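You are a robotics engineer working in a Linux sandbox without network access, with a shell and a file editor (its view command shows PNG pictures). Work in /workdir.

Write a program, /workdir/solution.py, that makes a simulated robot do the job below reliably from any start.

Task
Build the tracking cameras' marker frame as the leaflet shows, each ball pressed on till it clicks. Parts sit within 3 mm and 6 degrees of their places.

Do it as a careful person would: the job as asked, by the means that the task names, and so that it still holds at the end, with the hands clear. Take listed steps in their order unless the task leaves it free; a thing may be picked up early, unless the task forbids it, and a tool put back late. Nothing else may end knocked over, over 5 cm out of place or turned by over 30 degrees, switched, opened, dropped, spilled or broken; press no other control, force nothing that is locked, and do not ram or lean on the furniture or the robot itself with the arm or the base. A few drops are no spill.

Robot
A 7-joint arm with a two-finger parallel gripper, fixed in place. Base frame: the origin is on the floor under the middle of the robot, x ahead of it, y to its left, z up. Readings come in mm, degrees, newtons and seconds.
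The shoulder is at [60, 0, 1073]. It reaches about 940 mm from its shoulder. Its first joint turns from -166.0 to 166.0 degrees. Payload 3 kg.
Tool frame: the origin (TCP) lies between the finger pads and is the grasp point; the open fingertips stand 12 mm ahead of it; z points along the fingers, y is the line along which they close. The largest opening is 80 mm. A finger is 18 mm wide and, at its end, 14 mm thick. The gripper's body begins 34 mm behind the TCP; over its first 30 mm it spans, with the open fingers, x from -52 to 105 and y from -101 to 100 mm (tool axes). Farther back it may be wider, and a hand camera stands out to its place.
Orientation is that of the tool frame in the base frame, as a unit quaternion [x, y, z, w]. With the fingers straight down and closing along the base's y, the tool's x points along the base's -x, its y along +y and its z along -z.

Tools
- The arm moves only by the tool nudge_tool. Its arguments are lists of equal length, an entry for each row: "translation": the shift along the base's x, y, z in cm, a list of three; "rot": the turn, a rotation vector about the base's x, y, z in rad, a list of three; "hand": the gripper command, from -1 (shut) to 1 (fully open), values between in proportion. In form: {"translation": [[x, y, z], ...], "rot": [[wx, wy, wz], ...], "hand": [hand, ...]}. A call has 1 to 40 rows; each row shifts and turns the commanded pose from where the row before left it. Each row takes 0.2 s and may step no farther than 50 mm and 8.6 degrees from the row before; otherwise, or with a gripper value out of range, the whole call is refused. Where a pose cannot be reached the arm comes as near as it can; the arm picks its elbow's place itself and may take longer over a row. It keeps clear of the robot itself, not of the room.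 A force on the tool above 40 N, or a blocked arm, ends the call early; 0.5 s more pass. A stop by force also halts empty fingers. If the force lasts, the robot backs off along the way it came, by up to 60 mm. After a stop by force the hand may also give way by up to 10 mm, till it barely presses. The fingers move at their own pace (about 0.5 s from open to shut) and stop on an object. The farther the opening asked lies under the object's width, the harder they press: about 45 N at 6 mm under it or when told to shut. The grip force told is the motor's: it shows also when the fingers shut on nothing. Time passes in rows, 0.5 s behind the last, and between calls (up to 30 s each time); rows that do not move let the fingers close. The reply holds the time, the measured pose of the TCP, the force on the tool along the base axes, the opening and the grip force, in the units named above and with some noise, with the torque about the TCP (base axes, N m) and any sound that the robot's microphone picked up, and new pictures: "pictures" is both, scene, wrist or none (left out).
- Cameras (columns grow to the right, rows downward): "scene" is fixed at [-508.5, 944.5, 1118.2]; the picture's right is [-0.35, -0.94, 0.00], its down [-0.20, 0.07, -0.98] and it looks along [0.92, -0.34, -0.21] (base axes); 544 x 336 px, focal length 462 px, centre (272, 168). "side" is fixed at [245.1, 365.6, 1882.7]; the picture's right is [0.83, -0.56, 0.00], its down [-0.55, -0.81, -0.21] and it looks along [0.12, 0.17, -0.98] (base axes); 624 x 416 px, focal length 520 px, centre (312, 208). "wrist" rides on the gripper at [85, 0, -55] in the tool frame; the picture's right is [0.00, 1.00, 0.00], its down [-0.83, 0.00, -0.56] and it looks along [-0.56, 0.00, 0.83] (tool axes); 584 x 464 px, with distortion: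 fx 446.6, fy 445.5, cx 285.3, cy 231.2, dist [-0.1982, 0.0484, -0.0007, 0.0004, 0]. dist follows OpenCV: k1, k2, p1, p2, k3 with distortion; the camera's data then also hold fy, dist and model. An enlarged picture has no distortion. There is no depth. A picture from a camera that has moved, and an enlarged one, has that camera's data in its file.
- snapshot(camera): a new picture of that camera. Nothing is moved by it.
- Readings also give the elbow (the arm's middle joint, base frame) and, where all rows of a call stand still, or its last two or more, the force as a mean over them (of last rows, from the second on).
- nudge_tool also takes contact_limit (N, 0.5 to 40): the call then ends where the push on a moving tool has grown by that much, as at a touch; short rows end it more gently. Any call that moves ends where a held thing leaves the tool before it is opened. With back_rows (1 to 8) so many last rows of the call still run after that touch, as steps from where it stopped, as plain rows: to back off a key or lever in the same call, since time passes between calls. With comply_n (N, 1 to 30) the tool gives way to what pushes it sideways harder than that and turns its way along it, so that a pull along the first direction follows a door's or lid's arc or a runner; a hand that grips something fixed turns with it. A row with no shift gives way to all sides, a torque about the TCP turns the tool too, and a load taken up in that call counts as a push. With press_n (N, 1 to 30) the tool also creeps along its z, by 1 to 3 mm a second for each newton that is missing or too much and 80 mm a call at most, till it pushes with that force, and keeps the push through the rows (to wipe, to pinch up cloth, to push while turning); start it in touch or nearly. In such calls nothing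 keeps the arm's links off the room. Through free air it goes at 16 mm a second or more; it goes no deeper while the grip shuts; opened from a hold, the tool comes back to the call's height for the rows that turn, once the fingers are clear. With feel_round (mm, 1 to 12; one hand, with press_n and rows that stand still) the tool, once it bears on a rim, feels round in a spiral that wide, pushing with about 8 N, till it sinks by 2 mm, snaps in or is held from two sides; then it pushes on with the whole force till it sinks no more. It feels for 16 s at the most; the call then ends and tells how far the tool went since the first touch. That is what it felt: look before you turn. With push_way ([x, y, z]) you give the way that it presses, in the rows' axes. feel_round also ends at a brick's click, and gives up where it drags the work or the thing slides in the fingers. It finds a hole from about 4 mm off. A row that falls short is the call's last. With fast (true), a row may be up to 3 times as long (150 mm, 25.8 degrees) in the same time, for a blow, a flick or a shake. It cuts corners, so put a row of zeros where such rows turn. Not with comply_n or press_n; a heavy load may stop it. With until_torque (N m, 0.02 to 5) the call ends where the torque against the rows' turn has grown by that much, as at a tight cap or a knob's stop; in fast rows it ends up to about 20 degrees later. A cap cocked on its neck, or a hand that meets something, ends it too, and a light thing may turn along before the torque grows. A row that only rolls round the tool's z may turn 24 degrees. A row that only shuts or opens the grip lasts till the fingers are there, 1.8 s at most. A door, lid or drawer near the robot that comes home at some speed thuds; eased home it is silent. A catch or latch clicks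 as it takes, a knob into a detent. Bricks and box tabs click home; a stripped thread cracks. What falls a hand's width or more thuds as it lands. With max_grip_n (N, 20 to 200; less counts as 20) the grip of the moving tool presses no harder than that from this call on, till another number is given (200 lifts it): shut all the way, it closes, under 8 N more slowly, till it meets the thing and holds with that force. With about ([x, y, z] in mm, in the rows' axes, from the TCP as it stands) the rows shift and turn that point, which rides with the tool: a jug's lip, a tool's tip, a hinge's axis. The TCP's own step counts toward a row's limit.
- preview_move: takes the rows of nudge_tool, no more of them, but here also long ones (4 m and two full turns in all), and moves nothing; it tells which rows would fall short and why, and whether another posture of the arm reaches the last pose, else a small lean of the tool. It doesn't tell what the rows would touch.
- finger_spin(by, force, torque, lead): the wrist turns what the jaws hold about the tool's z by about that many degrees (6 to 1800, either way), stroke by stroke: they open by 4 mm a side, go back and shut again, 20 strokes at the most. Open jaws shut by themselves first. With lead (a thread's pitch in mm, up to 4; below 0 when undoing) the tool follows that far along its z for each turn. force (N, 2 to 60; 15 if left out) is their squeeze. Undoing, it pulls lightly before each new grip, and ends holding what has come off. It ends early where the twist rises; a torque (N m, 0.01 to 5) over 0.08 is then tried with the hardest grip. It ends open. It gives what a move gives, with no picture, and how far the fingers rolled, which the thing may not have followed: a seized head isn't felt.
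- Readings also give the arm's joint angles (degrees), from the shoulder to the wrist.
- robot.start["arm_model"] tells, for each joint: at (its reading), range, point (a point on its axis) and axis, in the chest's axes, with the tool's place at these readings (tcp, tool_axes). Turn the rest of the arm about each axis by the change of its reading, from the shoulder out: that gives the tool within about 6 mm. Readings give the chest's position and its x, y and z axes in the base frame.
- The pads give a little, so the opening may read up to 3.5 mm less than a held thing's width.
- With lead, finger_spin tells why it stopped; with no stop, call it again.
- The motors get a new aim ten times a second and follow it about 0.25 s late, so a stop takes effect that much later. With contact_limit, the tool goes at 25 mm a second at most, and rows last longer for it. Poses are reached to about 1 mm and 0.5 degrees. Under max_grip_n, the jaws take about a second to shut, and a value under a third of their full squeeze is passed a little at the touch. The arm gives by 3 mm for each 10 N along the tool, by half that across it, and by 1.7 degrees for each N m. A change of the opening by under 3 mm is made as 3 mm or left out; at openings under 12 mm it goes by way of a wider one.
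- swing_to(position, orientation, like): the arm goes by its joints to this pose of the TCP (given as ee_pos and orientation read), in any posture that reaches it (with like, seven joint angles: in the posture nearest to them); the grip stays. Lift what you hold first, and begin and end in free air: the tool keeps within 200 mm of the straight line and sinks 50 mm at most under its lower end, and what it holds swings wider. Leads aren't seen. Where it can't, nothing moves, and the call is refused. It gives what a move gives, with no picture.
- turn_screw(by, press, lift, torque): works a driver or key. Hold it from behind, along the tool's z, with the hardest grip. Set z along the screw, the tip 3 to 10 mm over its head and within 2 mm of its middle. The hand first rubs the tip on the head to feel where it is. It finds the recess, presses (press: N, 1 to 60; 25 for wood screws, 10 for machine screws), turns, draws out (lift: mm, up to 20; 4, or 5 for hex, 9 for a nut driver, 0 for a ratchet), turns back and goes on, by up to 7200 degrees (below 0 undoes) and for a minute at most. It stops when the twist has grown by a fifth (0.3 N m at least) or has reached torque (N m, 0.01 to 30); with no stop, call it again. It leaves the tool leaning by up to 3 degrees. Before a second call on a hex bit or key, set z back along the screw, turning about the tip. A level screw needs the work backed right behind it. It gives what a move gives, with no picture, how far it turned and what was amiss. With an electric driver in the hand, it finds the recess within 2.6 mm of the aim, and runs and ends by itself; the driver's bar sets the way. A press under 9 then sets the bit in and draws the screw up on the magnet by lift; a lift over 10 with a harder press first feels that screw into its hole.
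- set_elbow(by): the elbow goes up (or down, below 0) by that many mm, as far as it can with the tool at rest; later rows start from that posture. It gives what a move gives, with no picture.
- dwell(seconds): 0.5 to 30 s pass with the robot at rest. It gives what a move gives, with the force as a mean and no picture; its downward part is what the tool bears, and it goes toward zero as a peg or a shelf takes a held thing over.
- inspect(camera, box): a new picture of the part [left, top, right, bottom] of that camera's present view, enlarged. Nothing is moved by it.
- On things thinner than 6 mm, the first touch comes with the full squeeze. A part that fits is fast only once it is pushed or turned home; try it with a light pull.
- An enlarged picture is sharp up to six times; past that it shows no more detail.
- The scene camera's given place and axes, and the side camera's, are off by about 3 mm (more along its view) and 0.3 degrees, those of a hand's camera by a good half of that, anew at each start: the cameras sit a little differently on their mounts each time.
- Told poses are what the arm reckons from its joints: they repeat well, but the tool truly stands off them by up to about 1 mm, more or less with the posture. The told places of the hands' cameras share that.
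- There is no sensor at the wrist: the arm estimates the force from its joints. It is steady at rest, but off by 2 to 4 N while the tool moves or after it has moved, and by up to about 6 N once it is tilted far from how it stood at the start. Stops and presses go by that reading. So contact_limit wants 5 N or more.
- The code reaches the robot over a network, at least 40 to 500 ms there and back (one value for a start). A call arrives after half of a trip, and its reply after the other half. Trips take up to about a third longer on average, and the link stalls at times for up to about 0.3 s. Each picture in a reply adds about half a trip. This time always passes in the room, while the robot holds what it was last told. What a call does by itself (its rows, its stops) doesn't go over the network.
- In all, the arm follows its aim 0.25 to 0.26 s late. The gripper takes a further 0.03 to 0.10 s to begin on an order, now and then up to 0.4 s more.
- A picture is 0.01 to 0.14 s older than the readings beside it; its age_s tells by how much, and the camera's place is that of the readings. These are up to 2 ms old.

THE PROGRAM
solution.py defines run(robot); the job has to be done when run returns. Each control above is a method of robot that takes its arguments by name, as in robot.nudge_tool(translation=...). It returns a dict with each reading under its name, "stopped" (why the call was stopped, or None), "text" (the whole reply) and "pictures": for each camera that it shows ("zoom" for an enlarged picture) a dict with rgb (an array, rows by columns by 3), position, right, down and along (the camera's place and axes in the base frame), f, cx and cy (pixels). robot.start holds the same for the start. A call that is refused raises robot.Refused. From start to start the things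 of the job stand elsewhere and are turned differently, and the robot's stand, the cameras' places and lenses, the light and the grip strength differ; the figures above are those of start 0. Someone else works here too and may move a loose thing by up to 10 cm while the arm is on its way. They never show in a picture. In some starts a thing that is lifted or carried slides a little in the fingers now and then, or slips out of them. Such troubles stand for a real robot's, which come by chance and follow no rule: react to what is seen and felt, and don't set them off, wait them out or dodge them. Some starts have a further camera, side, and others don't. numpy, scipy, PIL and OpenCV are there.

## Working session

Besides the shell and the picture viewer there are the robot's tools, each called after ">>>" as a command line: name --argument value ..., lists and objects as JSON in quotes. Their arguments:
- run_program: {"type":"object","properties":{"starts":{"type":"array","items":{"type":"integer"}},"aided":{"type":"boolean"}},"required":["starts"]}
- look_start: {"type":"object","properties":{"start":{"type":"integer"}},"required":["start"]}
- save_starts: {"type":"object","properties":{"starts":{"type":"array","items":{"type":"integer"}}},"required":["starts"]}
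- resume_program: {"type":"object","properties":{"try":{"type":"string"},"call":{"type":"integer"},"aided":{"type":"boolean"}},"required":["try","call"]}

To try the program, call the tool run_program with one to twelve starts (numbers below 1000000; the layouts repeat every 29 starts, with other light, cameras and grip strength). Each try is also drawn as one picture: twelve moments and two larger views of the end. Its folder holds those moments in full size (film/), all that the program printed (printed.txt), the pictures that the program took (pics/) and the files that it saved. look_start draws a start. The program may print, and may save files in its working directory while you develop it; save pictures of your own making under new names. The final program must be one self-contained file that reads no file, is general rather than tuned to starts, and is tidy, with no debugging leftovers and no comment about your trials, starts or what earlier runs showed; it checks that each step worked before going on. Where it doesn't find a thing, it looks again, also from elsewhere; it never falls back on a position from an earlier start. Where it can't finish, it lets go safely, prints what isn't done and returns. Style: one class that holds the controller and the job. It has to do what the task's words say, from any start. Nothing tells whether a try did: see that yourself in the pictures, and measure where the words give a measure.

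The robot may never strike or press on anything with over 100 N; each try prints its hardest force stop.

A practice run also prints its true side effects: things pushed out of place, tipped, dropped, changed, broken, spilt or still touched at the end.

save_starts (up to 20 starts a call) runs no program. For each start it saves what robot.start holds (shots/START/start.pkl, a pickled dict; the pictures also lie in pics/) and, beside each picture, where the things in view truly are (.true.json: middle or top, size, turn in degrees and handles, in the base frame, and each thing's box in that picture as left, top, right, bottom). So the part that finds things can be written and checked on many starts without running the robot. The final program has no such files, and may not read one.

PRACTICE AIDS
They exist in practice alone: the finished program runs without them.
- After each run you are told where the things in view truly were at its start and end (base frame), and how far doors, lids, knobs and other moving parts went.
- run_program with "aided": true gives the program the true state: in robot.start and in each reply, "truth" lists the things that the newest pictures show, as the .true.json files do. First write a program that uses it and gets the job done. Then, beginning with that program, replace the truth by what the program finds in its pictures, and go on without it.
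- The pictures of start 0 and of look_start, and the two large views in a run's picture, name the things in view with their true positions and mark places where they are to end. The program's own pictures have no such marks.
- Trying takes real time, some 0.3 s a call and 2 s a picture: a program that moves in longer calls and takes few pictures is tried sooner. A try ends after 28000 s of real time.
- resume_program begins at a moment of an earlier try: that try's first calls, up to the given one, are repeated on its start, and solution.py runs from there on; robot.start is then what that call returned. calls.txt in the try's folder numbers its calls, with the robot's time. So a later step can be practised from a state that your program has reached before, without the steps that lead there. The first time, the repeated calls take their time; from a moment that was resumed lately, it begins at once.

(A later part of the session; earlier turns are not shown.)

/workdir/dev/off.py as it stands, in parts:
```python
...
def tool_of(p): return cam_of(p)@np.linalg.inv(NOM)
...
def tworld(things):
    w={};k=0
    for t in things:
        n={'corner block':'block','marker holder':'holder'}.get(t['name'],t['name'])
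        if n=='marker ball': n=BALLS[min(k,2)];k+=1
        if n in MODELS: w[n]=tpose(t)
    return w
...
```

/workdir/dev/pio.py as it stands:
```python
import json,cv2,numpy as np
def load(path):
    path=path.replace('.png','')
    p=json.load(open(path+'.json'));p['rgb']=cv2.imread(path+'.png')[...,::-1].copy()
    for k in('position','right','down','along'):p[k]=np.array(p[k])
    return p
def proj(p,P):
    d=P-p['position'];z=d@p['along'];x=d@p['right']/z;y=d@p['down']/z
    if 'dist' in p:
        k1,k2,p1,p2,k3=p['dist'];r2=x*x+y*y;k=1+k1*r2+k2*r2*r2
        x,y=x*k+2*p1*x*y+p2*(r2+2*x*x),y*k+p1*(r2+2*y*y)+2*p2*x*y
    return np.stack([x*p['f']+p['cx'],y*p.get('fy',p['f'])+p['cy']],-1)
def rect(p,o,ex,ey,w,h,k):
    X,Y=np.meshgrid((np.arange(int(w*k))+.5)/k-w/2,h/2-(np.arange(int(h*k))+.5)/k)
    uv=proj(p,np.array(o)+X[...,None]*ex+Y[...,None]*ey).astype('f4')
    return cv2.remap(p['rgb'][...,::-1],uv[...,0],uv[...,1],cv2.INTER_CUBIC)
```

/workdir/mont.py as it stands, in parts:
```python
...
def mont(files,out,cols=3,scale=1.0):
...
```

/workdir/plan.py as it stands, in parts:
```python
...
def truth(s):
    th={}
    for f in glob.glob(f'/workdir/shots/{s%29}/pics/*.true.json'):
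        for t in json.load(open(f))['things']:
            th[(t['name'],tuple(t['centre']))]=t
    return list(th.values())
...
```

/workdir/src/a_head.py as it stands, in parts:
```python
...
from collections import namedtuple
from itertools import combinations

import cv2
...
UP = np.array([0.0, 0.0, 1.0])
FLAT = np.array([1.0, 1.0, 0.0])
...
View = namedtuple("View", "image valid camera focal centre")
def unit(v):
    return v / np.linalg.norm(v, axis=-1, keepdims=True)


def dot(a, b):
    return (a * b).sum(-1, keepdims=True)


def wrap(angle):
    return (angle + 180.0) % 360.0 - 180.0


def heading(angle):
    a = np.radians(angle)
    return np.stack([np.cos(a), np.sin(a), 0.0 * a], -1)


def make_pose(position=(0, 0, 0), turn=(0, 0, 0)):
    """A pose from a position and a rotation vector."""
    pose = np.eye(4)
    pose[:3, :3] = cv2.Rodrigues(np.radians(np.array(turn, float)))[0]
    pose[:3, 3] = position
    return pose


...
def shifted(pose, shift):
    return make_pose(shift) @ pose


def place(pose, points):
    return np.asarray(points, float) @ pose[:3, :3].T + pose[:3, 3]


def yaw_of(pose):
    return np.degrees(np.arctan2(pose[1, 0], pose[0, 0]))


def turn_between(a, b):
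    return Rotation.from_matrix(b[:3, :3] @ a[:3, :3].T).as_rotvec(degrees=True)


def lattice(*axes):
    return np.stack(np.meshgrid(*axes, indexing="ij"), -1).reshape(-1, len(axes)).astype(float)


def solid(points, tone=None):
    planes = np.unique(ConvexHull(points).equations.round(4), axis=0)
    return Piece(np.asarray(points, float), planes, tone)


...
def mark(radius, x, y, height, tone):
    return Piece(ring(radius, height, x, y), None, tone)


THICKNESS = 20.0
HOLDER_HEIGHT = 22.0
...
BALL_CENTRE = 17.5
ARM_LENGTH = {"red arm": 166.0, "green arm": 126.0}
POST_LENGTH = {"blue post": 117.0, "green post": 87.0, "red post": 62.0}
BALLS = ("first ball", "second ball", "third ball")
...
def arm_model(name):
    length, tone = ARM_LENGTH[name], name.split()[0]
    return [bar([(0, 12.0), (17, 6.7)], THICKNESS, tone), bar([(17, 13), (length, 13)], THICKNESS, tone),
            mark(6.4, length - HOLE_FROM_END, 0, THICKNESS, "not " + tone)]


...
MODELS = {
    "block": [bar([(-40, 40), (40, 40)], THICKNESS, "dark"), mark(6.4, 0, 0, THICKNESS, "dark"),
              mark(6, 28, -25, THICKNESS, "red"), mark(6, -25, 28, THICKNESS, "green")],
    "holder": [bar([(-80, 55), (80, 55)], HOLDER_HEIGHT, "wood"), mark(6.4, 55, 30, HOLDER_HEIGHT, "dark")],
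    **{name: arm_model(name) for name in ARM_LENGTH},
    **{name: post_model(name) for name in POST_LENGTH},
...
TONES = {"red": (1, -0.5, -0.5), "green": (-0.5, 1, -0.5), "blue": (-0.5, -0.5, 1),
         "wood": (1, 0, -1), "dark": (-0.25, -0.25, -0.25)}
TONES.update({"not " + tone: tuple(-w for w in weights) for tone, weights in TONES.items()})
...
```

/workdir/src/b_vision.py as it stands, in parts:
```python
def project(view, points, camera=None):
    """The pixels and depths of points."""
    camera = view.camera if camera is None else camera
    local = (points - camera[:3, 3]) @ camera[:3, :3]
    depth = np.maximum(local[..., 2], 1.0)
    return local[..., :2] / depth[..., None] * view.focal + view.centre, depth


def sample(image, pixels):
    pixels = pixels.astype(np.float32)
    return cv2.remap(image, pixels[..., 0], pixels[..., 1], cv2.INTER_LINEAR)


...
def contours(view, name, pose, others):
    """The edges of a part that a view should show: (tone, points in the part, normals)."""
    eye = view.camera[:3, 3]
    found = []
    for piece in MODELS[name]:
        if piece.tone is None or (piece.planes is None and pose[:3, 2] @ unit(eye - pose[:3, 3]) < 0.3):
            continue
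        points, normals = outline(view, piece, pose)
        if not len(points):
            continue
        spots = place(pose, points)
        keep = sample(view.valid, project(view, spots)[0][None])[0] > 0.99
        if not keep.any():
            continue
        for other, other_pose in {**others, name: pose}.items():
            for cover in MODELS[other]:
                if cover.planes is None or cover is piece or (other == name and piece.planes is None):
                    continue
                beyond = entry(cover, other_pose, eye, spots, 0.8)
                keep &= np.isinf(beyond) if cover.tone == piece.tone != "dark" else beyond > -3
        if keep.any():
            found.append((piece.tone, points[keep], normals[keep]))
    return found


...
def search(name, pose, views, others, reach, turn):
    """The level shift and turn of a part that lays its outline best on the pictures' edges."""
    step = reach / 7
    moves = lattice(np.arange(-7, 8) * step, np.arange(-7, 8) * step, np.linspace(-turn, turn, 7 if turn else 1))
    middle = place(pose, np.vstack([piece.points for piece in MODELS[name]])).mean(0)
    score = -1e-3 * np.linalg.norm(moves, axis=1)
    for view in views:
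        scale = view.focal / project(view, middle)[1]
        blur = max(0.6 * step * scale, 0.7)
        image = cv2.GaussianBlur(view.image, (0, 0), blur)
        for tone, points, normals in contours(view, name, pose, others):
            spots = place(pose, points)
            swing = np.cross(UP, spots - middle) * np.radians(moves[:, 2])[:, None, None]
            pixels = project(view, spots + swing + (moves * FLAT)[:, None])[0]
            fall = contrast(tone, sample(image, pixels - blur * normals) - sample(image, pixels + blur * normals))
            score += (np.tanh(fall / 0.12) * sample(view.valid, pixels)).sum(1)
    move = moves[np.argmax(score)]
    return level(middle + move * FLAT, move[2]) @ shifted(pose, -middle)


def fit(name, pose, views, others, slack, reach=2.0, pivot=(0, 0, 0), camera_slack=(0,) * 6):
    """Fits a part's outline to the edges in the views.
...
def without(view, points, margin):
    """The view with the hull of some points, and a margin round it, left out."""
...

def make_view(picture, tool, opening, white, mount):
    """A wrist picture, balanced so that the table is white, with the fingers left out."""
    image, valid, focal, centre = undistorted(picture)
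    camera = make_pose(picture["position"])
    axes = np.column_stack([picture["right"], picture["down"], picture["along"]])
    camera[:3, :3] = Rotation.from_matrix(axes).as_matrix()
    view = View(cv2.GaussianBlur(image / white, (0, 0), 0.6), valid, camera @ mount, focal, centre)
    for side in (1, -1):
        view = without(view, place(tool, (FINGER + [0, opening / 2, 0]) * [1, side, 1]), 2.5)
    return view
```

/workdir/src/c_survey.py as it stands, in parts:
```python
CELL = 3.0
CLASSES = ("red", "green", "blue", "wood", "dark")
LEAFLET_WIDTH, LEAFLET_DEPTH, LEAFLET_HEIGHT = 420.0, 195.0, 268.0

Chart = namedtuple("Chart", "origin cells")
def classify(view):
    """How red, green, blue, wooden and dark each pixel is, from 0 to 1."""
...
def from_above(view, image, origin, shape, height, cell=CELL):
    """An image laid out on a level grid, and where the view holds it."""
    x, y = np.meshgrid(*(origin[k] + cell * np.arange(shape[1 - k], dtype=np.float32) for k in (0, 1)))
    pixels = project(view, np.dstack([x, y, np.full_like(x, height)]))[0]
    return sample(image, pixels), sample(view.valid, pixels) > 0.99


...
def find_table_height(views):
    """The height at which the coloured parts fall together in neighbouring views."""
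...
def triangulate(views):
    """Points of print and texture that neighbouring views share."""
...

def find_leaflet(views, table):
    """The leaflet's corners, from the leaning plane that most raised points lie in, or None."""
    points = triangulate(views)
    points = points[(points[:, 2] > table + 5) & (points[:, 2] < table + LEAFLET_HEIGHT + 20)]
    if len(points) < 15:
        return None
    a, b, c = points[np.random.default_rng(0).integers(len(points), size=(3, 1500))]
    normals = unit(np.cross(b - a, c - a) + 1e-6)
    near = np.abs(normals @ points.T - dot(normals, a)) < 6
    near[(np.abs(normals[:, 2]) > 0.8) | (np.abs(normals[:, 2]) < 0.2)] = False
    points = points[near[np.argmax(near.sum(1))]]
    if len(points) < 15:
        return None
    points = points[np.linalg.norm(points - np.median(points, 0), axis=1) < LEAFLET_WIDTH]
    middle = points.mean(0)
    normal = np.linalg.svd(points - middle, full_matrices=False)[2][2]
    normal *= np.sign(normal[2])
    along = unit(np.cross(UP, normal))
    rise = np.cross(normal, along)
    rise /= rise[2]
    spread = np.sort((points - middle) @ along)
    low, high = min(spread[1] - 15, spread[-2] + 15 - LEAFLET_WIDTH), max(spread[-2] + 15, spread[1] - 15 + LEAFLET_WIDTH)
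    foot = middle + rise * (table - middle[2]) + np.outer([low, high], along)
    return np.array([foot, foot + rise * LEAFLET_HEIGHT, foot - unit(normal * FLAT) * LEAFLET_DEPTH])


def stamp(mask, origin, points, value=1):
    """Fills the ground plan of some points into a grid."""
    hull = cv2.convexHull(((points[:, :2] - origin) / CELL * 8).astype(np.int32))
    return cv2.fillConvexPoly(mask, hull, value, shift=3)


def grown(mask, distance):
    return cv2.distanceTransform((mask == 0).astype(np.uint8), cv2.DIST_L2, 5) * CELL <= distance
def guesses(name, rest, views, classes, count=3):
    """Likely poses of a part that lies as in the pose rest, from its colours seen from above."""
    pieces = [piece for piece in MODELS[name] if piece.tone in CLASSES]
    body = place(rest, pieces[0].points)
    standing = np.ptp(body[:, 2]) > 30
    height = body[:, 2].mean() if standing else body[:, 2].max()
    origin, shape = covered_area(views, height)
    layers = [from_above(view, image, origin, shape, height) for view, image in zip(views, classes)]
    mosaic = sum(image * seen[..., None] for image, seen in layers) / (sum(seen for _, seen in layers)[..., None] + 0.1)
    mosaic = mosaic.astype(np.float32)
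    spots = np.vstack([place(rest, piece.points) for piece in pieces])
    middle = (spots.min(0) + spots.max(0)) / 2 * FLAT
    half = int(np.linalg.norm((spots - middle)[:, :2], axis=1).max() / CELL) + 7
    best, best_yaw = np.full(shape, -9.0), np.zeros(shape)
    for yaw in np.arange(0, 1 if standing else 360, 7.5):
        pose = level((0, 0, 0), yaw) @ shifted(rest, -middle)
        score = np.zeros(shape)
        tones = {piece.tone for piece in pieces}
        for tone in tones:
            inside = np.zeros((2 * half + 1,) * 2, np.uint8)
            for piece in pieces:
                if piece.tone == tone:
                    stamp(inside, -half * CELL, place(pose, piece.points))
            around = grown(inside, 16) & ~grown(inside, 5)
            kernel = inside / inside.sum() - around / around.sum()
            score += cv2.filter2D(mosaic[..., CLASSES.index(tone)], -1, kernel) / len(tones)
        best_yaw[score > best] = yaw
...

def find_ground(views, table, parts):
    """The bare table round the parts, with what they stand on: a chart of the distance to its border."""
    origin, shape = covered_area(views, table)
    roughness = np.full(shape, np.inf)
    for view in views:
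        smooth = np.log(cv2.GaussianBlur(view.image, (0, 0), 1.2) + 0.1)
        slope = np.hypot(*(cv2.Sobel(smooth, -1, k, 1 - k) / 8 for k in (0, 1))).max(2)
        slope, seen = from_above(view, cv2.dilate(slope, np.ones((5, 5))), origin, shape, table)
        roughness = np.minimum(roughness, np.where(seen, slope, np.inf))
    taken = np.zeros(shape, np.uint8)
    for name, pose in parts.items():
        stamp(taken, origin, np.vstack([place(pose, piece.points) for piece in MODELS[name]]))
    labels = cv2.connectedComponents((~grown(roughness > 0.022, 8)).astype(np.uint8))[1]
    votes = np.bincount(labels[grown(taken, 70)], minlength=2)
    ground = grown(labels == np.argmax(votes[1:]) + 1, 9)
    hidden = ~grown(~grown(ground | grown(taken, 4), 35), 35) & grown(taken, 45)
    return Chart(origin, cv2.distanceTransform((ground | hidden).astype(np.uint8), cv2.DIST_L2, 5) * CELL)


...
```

View /workdir/tmp/a.png

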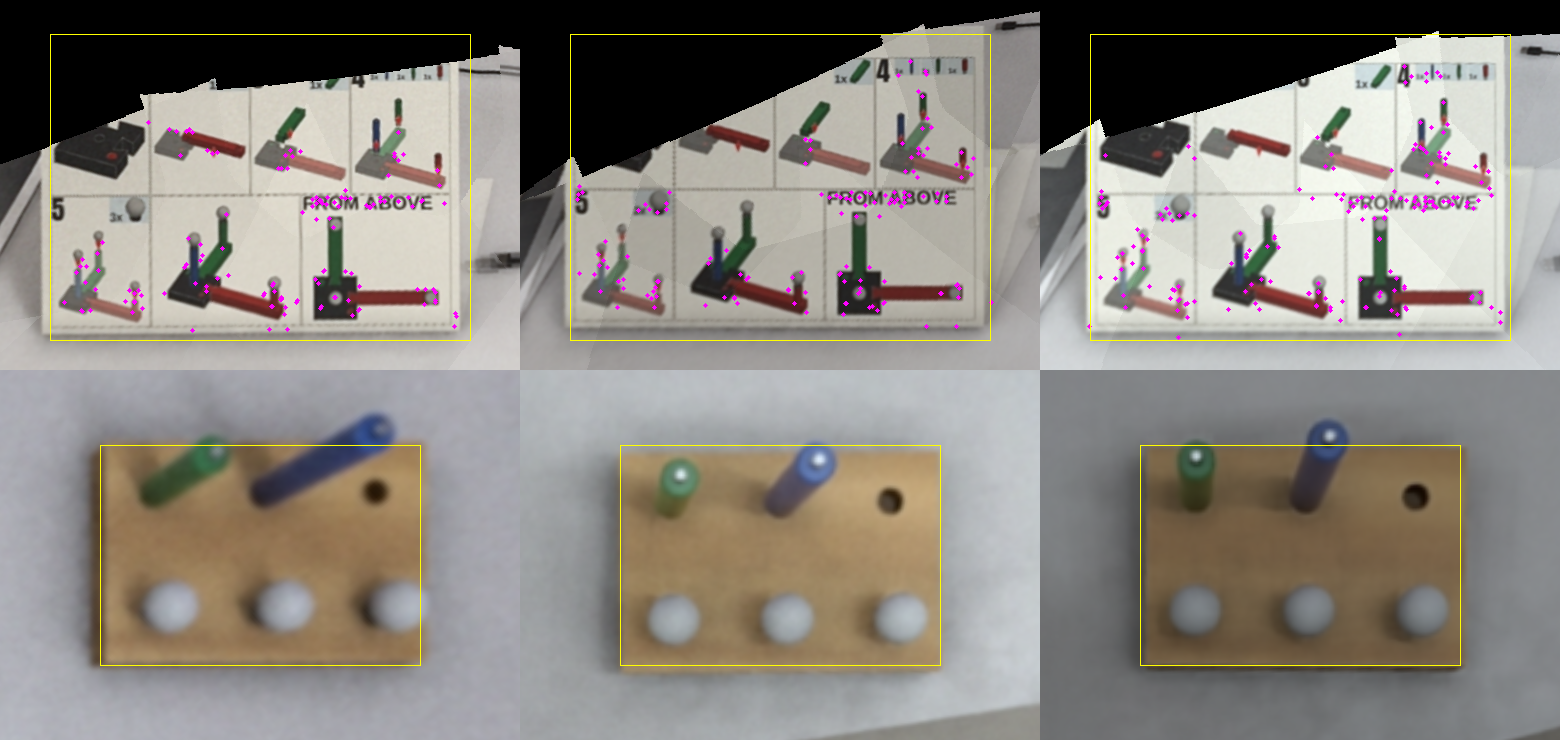

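```bash
cd /workdir; python3 - <<'EOF'
a=open('src/a_head.py').read()
a=a.replace('mark(6.4, 0, 0, THICKNESS, "dark")','mark(6.4, 0, 0, THICKNESS, "hole")').replace('mark(6.4, 55, 30, HOLDER_HEIGHT, "dark")','mark(6.4, 55, 30, HOLDER_HEIGHT, "hole")')
a=a.replace('"dark": (-0.25, -0.25, -0.25)}','"dark": (-0.25, -0.25, -0.25), "hole": (-0.33, -0.33, -0.33)}')
a=a.replace('''    **{name: arm_model(name)''','''    "leaflet": [solid(lattice((-210, 210), (0, 310), (-3, 0)))],
    **{name: arm_model(name)''')
a=a.replace('from itertools import combinations\n','')
open('src/a_head.py','w').write(a)
b=open('src/b_vision.py').read()
b=b.replace('''def make_view(picture, tool, opening, white, mount):''','''def camera_pose(picture):
    pose = make_pose(picture["position"])
    axes = np.column_stack([picture["right"], picture["down"], picture["along"]])
    pose[:3, :3] = Rotation.from_matrix(axes).as_matrix()
    return pose


def table_colour(pictures):
    pixels = np.vstack([picture["rgb"][:330:4, ::4].reshape(-1, 3) for picture in pictures]).astype(np.float32)
    return np.median(pixels[pixels.sum(1) >= np.percentile(pixels.sum(1), 70)], 0)


def make_view(picture, tool, opening, white, mount):''')
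b=b.replace('''    camera = make_pose(picture["position"])
    axes = np.column_stack([picture["right"], picture["down"], picture["along"]])
    camera[:3, :3] = Rotation.from_matrix(axes).as_matrix()
    view = View(cv2.GaussianBlur(image / white, (0, 0), 0.6), valid, camera @ mount, focal, centre)''','''    view = View(cv2.GaussianBlur(image / white, (0, 0), 0.6), valid, camera_pose(picture) @ mount, focal, centre)''')
b=b.replace('''    middle = place(pose, np.vstack([piece.points for piece in MODELS[name]])).mean(0)
''','''    middle = middle_of(name, pose)
''')
b=b.replace('''        for other, other_pose in {**others, name: pose}.items():
''','''        for other, other_pose in {**others, name: pose}.items():
            if np.linalg.norm(middle_of(other, other_pose) - spots.mean(0)) > 260:
                continue
''')
open('src/b_vision.py','w').write(b)
a=open('src/a_head.py').read()
a+='''BOUNDS = {name: np.array([f(np.vstack([piece.points for piece in pieces]), 0) for f in (np.min, np.max)])
          for name, pieces in MODELS.items()}


def middle_of(name, pose):
    return place(pose, BOUNDS[name].mean(0))


def corners_of(name, pose):
    return place(pose, lattice(*BOUNDS[name].T))

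'''
open('src/a_head.py','w').write(a)
c=open('src/c_survey.py').read()
i=c.index('def find_leaflet');j=c.index('def stamp')
c=c[:i]+'''def find_leaflet(views, table):
    """The leaflet's pose, from the leaning plane that most raised points lie in, or None."""
    points = triangulate(views)
    points = points[(points[:, 2] > table + 32) & (points[:, 2] < table + 290)]
    if len(points) < 15:
        return None
    a, b, c = points[np.random.default_rng(0).integers(len(points), size=(3, 1500))]
    normals = unit(np.cross(b - a, c - a) + 1e-6)
    near = np.abs(normals @ points.T - dot(normals, a)) < 6
    near[(np.abs(normals[:, 2]) > 0.7) | (np.abs(normals[:, 2]) < 0.3)] = False
    points = points[near[np.argmax(near.sum(1))]]
    if len(points) < 15:
        return None
    apart = np.linalg.norm(points[:, None] - points, axis=2)
    points = points[(apart < 45).sum(1) >= min(4, (apart < 45).sum(1).max())]
    middle = points.mean(0)
    normal = np.linalg.svd(points - middle, full_matrices=False)[2][2]
    normal *= np.sign(normal[2])
    along = unit(np.cross(UP, normal))
    rise = np.cross(normal, along)
    foot = middle + rise * (table - middle[2]) / rise[2]
    spread = (points - foot) @ along
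    width = np.ptp(BOUNDS["leaflet"][:, 0])
    first = spread[np.argmax([np.sum((spread >= s) & (spread < s + width)) for s in spread])]
    ends = np.array([first - 15, spread[spread < first + width].max() + 15])
    seen = sum(sample(view.valid, project(view, foot + 120 * rise + np.outer(ends, along))[0][None])[0] for view in views)
    share = 0.5 if seen.min() >= 1.5 or np.ptp(ends) > width - 30 else float(seen[0] < seen[1])
    pose = make_pose(foot + along * (ends.mean() + (0.5 - share) * (width - np.ptp(ends))))
    pose[:3, :3] = np.column_stack([along, rise, normal])
    return pose


'''+c[j:]
c=c.replace('LEAFLET_WIDTH, LEAFLET_DEPTH, LEAFLET_HEIGHT = 420.0, 195.0, 268.0\n','')
c=c.replace('np.arange(0, 1 if standing else 360, 7.5)','np.arange(0, 1 if standing else 360 if len(tones) > 1 else 180, 7.5)')
c=c.replace('''        tones = {piece.tone for piece in pieces}
''','').replace('''    body = place(rest''','''    tones = {piece.tone for piece in pieces}
    body = place(rest''')
c=c.replace('''    spots = np.vstack([place(rest, piece.points) for piece in pieces])
    middle = (spots.min(0) + spots.max(0)) / 2 * FLAT
    half = int(np.linalg.norm((spots - middle)[:, :2], axis=1).max() / CELL) + 7
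''','''    middle = middle_of(name, rest) * FLAT
    half = int(np.linalg.norm((corners_of(name, rest) - middle)[:, :2], axis=1).max() / CELL) + 7
''')
c=c.replace('''def find_ground(views, table, parts):
    """The bare table round the parts, with what they stand on: a chart of the distance to its border."""''','''def find_ground(views, table, parts):
    """The bare table and what loose parts cover of it, as a chart of the distance to its border."""''')
c=c.replace('''    taken = np.zeros(shape, np.uint8)
    for name, pose in parts.items():
        stamp(taken, origin, np.vstack([place(pose, piece.points) for piece in MODELS[name]]))
''','''    taken, fixed = np.zeros((2, *shape), np.uint8)
    for name, pose in parts.items():
        stamp(fixed if name in ("holder", "leaflet") else taken, origin, corners_of(name, pose))
''')
c=c.replace('''    return Chart(origin, cv2.distanceTransform((ground | hidden).astype(np.uint8), cv2.DIST_L2, 5) * CELL)''','''    free = (ground | hidden) & (fixed == 0)
    return Chart(origin, cv2.distanceTransform(free.astype(np.uint8), cv2.DIST_L2, 5) * CELL)''')
open('src/c_survey.py','w').write(c)
EOF
cat > src/d_kin.py <<'EOF'

UPPER_ARM, FOREARM, ELBOW_OFFSET, WRIST_OFFSET, HAND_LENGTH = 316.0, 384.0, 82.5, 88.0, 207.0
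JOINT_LOW = np.array([-100.0, -94.0, -150.0, 30.0, -150.0, 12.0, -198.0])
JOINT_HIGH = np.array([100.0, 94.0, 150.0, 165.0, 150.0, 165.0, 108.0])
SWIVELS = np.array([0.0, -20.0, 20.0, -38.0, 38.0, -55.0, 55.0])


def joint_angles(tools, shoulder, swivels):
    """The joint angles for each tool pose and each swivel of the elbow, and the reach to spare."""
    def angle(a, b, axis):
        return np.arctan2(dot(np.cross(a, b), axis), dot(a, b))

    upper, lower = np.hypot(UPPER_ARM, ELBOW_OFFSET), np.hypot(FOREARM, ELBOW_OFFSET)
    crank = np.arctan2(ELBOW_OFFSET, [UPPER_ARM, FOREARM])
    swivels = np.radians(swivels)[:, None]
    x, z = tools[:, None, :3, 0], tools[:, None, :3, 2]
    flange = tools[:, None, :3, 3] - HAND_LENGTH * z - shoulder
    offset = unit(flange * FLAT - dot(flange * FLAT, z) * z)
    for _ in range(10):
        wrist = flange - WRIST_OFFSET * offset
        span = np.sqrt(dot(wrist, wrist))
        out = wrist / span
        lift = unit(UP - out[..., 2:] * out)
        lift = lift * np.cos(swivels) + np.cross(out, lift) * np.sin(swivels)
        bend = np.arccos(np.clip((span ** 2 - upper ** 2 - lower ** 2) / (2 * upper * lower), -1, 1))
        rise = np.arctan2(lower * np.sin(bend), upper + lower * np.cos(bend)) + crank[0]
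        elbow = bend + crank.sum()
        forearm = out * np.cos(rise - elbow) + lift * np.sin(rise - elbow)
        wanted = unit(forearm - dot(forearm, z) * z)
        settled = np.linalg.norm(wanted - offset, axis=-1) < 0.03
        offset = unit(offset + wanted + 1e-9)
    arm, hinge = out * np.cos(rise) + lift * np.sin(rise), np.cross(lift, out)
    ahead = np.where(dot(arm * FLAT, out) < 0, -1.0, 1.0)
    base = np.arctan2(ahead * arm[..., 1:2], ahead * arm[..., :1])
    joints = np.degrees(np.concatenate([
        base, ahead * np.arccos(arm[..., 2:]), angle(heading(np.degrees(base[..., 0]) + 90), hinge, arm), elbow,
        angle(hinge, np.cross(forearm, z), forearm), np.arccos(dot(forearm, z)), angle(-offset, x, z)], -1))
    joints[..., 6] = wrap(joints[..., 6] + 45) - 45
    return joints, np.where(settled, upper + lower - span[..., 0], -1.0)


def postures(tools, shoulder, swivels=SWIVELS):
    """The easiest posture for each tool pose, and its strain: inf where there is none."""
    joints, spare = joint_angles(np.reshape(tools, (-1, 4, 4)), shoulder, swivels)
    room = np.minimum(joints - JOINT_LOW, JOINT_HIGH - joints)
    strain = ((swivels / 45) ** 2 + (np.maximum(1 - room[..., 5:] / 20, 0) ** 2).sum(-1)
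              + 1.5 * np.maximum(1 - spare / 45, 0) ** 2)
    strain = np.where((room.min(-1) > 0) & (spare > 5), strain, np.inf)
    return joints[np.arange(len(joints)), strain.argmin(1)], strain.min(1)


def tool_poses(joints, model, chest):
    """The tool's poses for rows of joint angles."""
    poses = np.tile(make_pose(chest), (len(joints), 1, 1))
    for axis, point, turns in zip(model["axis"], np.array(model["point"]), (joints - model["at"]).T):
        link = np.tile(np.eye(4), (len(joints), 1, 1))
        link[:, :3, :3] = Rotation.from_rotvec(np.outer(turns, unit(np.array(axis))), degrees=True).as_matrix()
        link[:, :3, 3] = point - link[:, :3, :3] @ point
        poses = poses @ link
    tool = make_pose(model["tcp"])
    tool[:3, :3] = Rotation.from_matrix(np.transpose(model["tool_axes"])).as_matrix()
    return poses @ tool


def between(a, b, spacing=15.0):
    """Poses along the straight way from a to b."""
    shift, turn = b[:3, 3] - a[:3, 3], turn_between(a, b)
    count = int(max(np.linalg.norm(shift), 2 * np.linalg.norm(turn)) / spacing) + 2
    return np.array([make_pose(a[:3, 3] + t * shift, t * turn) @ shifted(a, -a[:3, 3]) for t in np.linspace(0, 1, count)])


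def hand_boxes(opening):
    """Boxes round the fingers, the gripper, its camera and the wrist, in the tool frame."""
    half = opening / 2
    return np.array([
        [(-9.5, half, -9), (9.5, half + 14.5, 12)], [(-9.5, -half - 14.5, -9), (9.5, -half, 12)],
        [(-11, half + 2, -34), (11, half + 27, -9)], [(-11, -half - 27, -34), (11, -half - 2, -9)],
        [(-34, -102, -110), (34, 102, -34)], [(-53, -65, -70), (-34, 65, -34)], [(34, -26, -110), (108, 26, -34)],
        [(-80, -70, -260), (70, 70, -66)]])


def cloud(name):
    """Points on and in a part, for telling what touches it."""
    spacing = 20 if name == "leaflet" else 11
    return lattice(*(np.linspace(low, high, int((high - low) / spacing) + 2) for low, high in BOUNDS[name].T))


CLOUDS = {name: cloud(name) for name in MODELS}


def gaps(frames, boxes, points):
    """For each frame, the distance from its boxes to the nearest of the points."""
    nearest = np.full(len(frames), np.inf)
    middle = points.mean(0)
    reach = np.linalg.norm(np.abs(boxes).max(1), axis=1).max() + np.linalg.norm(points - middle, axis=1).max() + 40
    close = np.flatnonzero(np.linalg.norm(frames[:, :3, 3] - middle, axis=1) < reach)
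    for rows in np.array_split(close, len(close) // 300 + 1):
        local = ((points - frames[rows, None, :3, 3]) @ frames[rows, :3, :3]).astype(np.float32)
        for low, high in boxes.astype(np.float32):
            outside = np.maximum(np.maximum(low - local, local - high), 0)
            nearest[rows] = np.minimum(nearest[rows], np.einsum("npk,npk->np", outside, outside).min(1, initial=np.inf))
    return np.sqrt(nearest)


def lowest(frames, boxes):
    """For each frame, the height of the lowest corner of its boxes."""
    corners = np.vstack([lattice(*box.T) for box in boxes])
    return (frames[:, 2, :3] @ corners.T).min(1) + frames[:, 2, 3]

EOF
cat > dev/t3.py <<'EOF'
from off import *
ims=[];store={}
for f in sorted(glob.glob('/workdir/runs/01[23]_start*/survey.pkl')):
    s=int(f.split('start')[1].split('/')[0])
    if len(sys.argv)>1 and str(s) not in sys.argv[1:]: continue
    log=pickle.load(open(f,'rb'));pics=[r['pictures']['wrist'] for r in log]
    things={t['name']+str(t['centre']):t for r in log for t in r['truth']}.values();W=tworld(list(things)+truth(s))
    t0=time.time();white=table_colour(pics);views=[make_view(p,tool_of(p),80,white,np.eye(4)) for p in pics]
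    table=find_table_height(views);t1=time.time();L=find_leaflet(views,table);t2=time.time()
    lt=[t for t in list(things)+truth(s) if t['name']=='leaflet']
    out=f'start {s} table {table:.1f} leaflet {place(L,[0,0,0])-unit(L[:3,2]*FLAT)*96} {yaw_of(L):.0f} {[(t["centre"],t["yaw"]) for t in lt]}\n   '
    views=[without(v,corners_of('leaflet',L),3) for v in views]
    cl=[classify(v) for v in views];parts={'leaflet':L}
    for name in('holder','block','red arm','green arm','blue post','green post','red post'):
        rest=make_pose((0,0,table+(6 if name in('blue post','green post') else 0)));res=[]
        for g in guesses(name,rest,views,cl):
            vs=[max(views,key=lambda v:sum(len(c[1]) for c in contours(v,name,g,{})))]
            flat='post' not in name
            P=search(name,g,vs,parts,9,4*flat);P,sup,_=fit(name,P,vs,parts,(5,5,1,0,0,3*flat),3);res.append((sup,P))
        if not res: print('   MISSING',name);continue
        sup,P=max(res,key=lambda r:r[0]);parts[name]=P;ss=sorted([r[0] for r in res])[::-1]+[0,0]
        out+=f'{name}: {np.linalg.norm(P[:2,3]-W[name][:2,3]) if name in W else -1:.0f} {np.array(ss[:3])}; '
    G=find_ground(views,table,parts);o,sh=G.origin,G.cells.shape;print(out,round(time.time()-t0))
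    store[s]=(table,parts,tuple(G))
    lay=[from_above(v,v.image,o,sh,table) for v in views];M=sum(i*m[...,None] for i,m in lay)/(sum(m for _,m in lay)[...,None]+1e-3)
    im=np.clip(M[...,::-1]*170,0,255).astype('u1').copy();cv2.drawContours(im,cv2.findContours((G.cells>0).astype('u1'),cv2.RETR_LIST,cv2.CHAIN_APPROX_NONE)[0],-1,(255,0,255),1)
    c=((parts['block'][:2,3]-o)/CELL).astype(int);im=cv2.getRectSubPix(im,(300,300),tuple(map(float,c)))[::-1].copy();cv2.putText(im,str(s),(5,20),0,0.7,(0,255,255),2);ims.append(im)
mont(ims,'/workdir/tmp/a.png',5,1);pickle.dump(store,open('/workdir/tmp/worlds.pkl','wb'))
EOF
cd dev; time python3 t3.py
```

```text
start 16 table 774.2 leaflet [ 22.24 789.73 774.19] 7 []
   holder: 2 [0.96 0.89 0.48]; block: 1 [0.98 0.81 0.17]; red arm: 5 [0.9  0.73 0.72]; green arm: 2 [0.87 0.64 0.58]; blue post: 1 [0.74 0.   0.  ]; green post: 1 [0.92 0.   0.  ]; red post: 3 [1. 0. 0.];  9
start 0 table 770.1 leaflet [379.19 974.44 770.09] -39 []
   holder: -1 [0.95 0.88 0.47]; block: 2 [0.96 0.79 0.2 ]; red arm: 4 [0.59 0.45 0.36]; green arm: 4 [0.97 0.72 0.69]; blue post: 3 [0.85 0.   0.  ]; green post: 8 [0.92 0.25 0.  ]; red post: 3 [1.   0.19 0.  ];  6
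start 1 table 771.8 leaflet [468.06 763.37 771.83] -60 []
   holder: 5 [0.96 0.88 0.48]; block: 2 [0.95 0.78 0.14]; red arm: 1 [0.58 0.5  0.48]; green arm: 3 [0.78 0.58 0.51]; blue post: 5 [0.94 0.   0.  ]; green post: 5 [0.87 0.31 0.  ]; red post: 3 [1. 0. 0.];  10
start 10 table 775.4 leaflet [833.69 411.05 775.45] -88 []
   holder: 2 [0.94 0.87 0.5 ]; block: 2 [0.95 0.78 0.19]; red arm: 4 [0.9  0.7  0.68]; green arm: 4 [0.84 0.6  0.6 ]; blue post: 4 [0.76 0.   0.  ]; green post: 4 [0.58 0.2  0.15]; red post: 3 [1.   0.08 0.  ];  9
start 13 table 773.6 leaflet [415.69 817.5  773.57] -42 [([418.0, 829.0, 907.0], -41.0)]
   holder: -1 [0.98 0.91 0.5 ]; block: 2 [0.96 0.78 0.19]; red arm: 3 [1.   0.75 0.66]; green arm: 3 [0.99 0.69 0.6 ]; blue post: 3 [0.96 0.   0.  ]; green post: 4 [0.97 0.21 0.19]; red post: 2 [1.   0.25 0.  ];  8
start 14 table 768.9 leaflet [ 359.53 1031.07  768.85] -47 []
   holder: -1 [0.84 0.79 0.45]; block: 4 [0.99 0.82 0.21]; red arm: 7 [0.99 0.78 0.75]; green arm: 5 [0.94 0.73 0.56]; blue post: 3 [1. 0. 0.]; green post: 3 [1.   0.13 0.11]; red post: 3 [1.   0.13 0.  ];  5
start 19 table 767.9 leaflet [465.59 860.91 767.91] -54 []
   holder: -1 [0.96 0.89 0.5 ]; block: 3 [0.96 0.79 0.19]; red arm: 2 [0.96 0.73 0.64]; green arm: 3 [0.99 0.72 0.7 ]; blue post: 6 [1. 0. 0.]; green post: 6 [1.   0.12 0.  ]; red post: 3 [1.   0.29 0.  ];  7
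start 21 table 779.7 leaflet [351.25 855.41 779.74] -56 [([354.0, 860.0, 907.0], -56.0)]
   holder: -1 [0.93 0.86 0.44]; block: 1 [0.88 0.71 0.19]; red arm: 1 [0.66 0.53 0.52]; green arm: 1 [0.97 0.72 0.58]; blue post: 1 [0.94 0.   0.  ]; green post: 2 [0.87 0.   0.  ]; red post: 1 [0.97 0.   0.  ];  6
start 23 table 772.8 leaflet [503.62 855.16 772.76] -36 []
   holder: -1 [0.96 0.92 0.54]; block: 2 [0.98 0.81 0.17]; red arm: 4 [0.99 0.75 0.66]; green arm: 1 [0.88 0.65 0.63]; blue post: 2 [0.8 0.  0. ]; green post: 1 [0.68 0.1  0.  ]; red post: 0 [1.   0.21 0.  ];  8
start 27 table 775.5 leaflet [460.82 944.22 775.5 ] -48 []
   holder: 2 [0.95 0.9  0.48]; block: 2 [0.98 0.81 0.17]; red arm: 2 [1.   0.78 0.76]; green arm: 2 [0.99 0.71 0.66]; blue post: 1 [0.83 0.   0.  ]; green post: 2 [0.87 0.08 0.  ]; red post: 3 [1. 0. 0.];  7
start 28 table 778.8 leaflet [328.37 844.1  778.84] -54 []
   holder: 2 [0.78 0.71 0.35]; block: 1 [0.94 0.78 0.15]; red arm: 7 [0.92 0.73 0.71]; green arm: 1 [0.89 0.62 0.57]; blue post: 1 [0.85 0.   0.  ]; green post: 2 [0.84 0.   0.  ]; red post: 2 [1. 0. 0.];  8
start 4 table 771.3 leaflet [584.87 838.67 771.28] -48 []
   holder: 3 [0.91 0.85 0.41]; block: 3 [0.97 0.78 0.2 ]; red arm: 3 [0.98 0.75 0.71]; green arm: 4 [0.96 0.73 0.6 ]; blue post: 4 [0.94 0.   0.  ]; green post: 3 [0.74 0.22 0.  ]; red post: 3 [1.   0.38 0.33];  9
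start 6 table 775.6 leaflet [1053.14  638.51  775.61] -90 []
   holder: -1 [0.96 0.92 0.46]; block: 6 [0.95 0.78 0.29]; red arm: 7 [0.97 0.72 0.65]; green arm: 8 [0.94 0.68 0.61]; blue post: 6 [0.63 0.   0.  ]; green post: 6 [0.67 0.28 0.26]; red post: 7 [1.   0.21 0.17];  7
real	1m42.163s
user	1m47.523s
sys	0m2.072s
```

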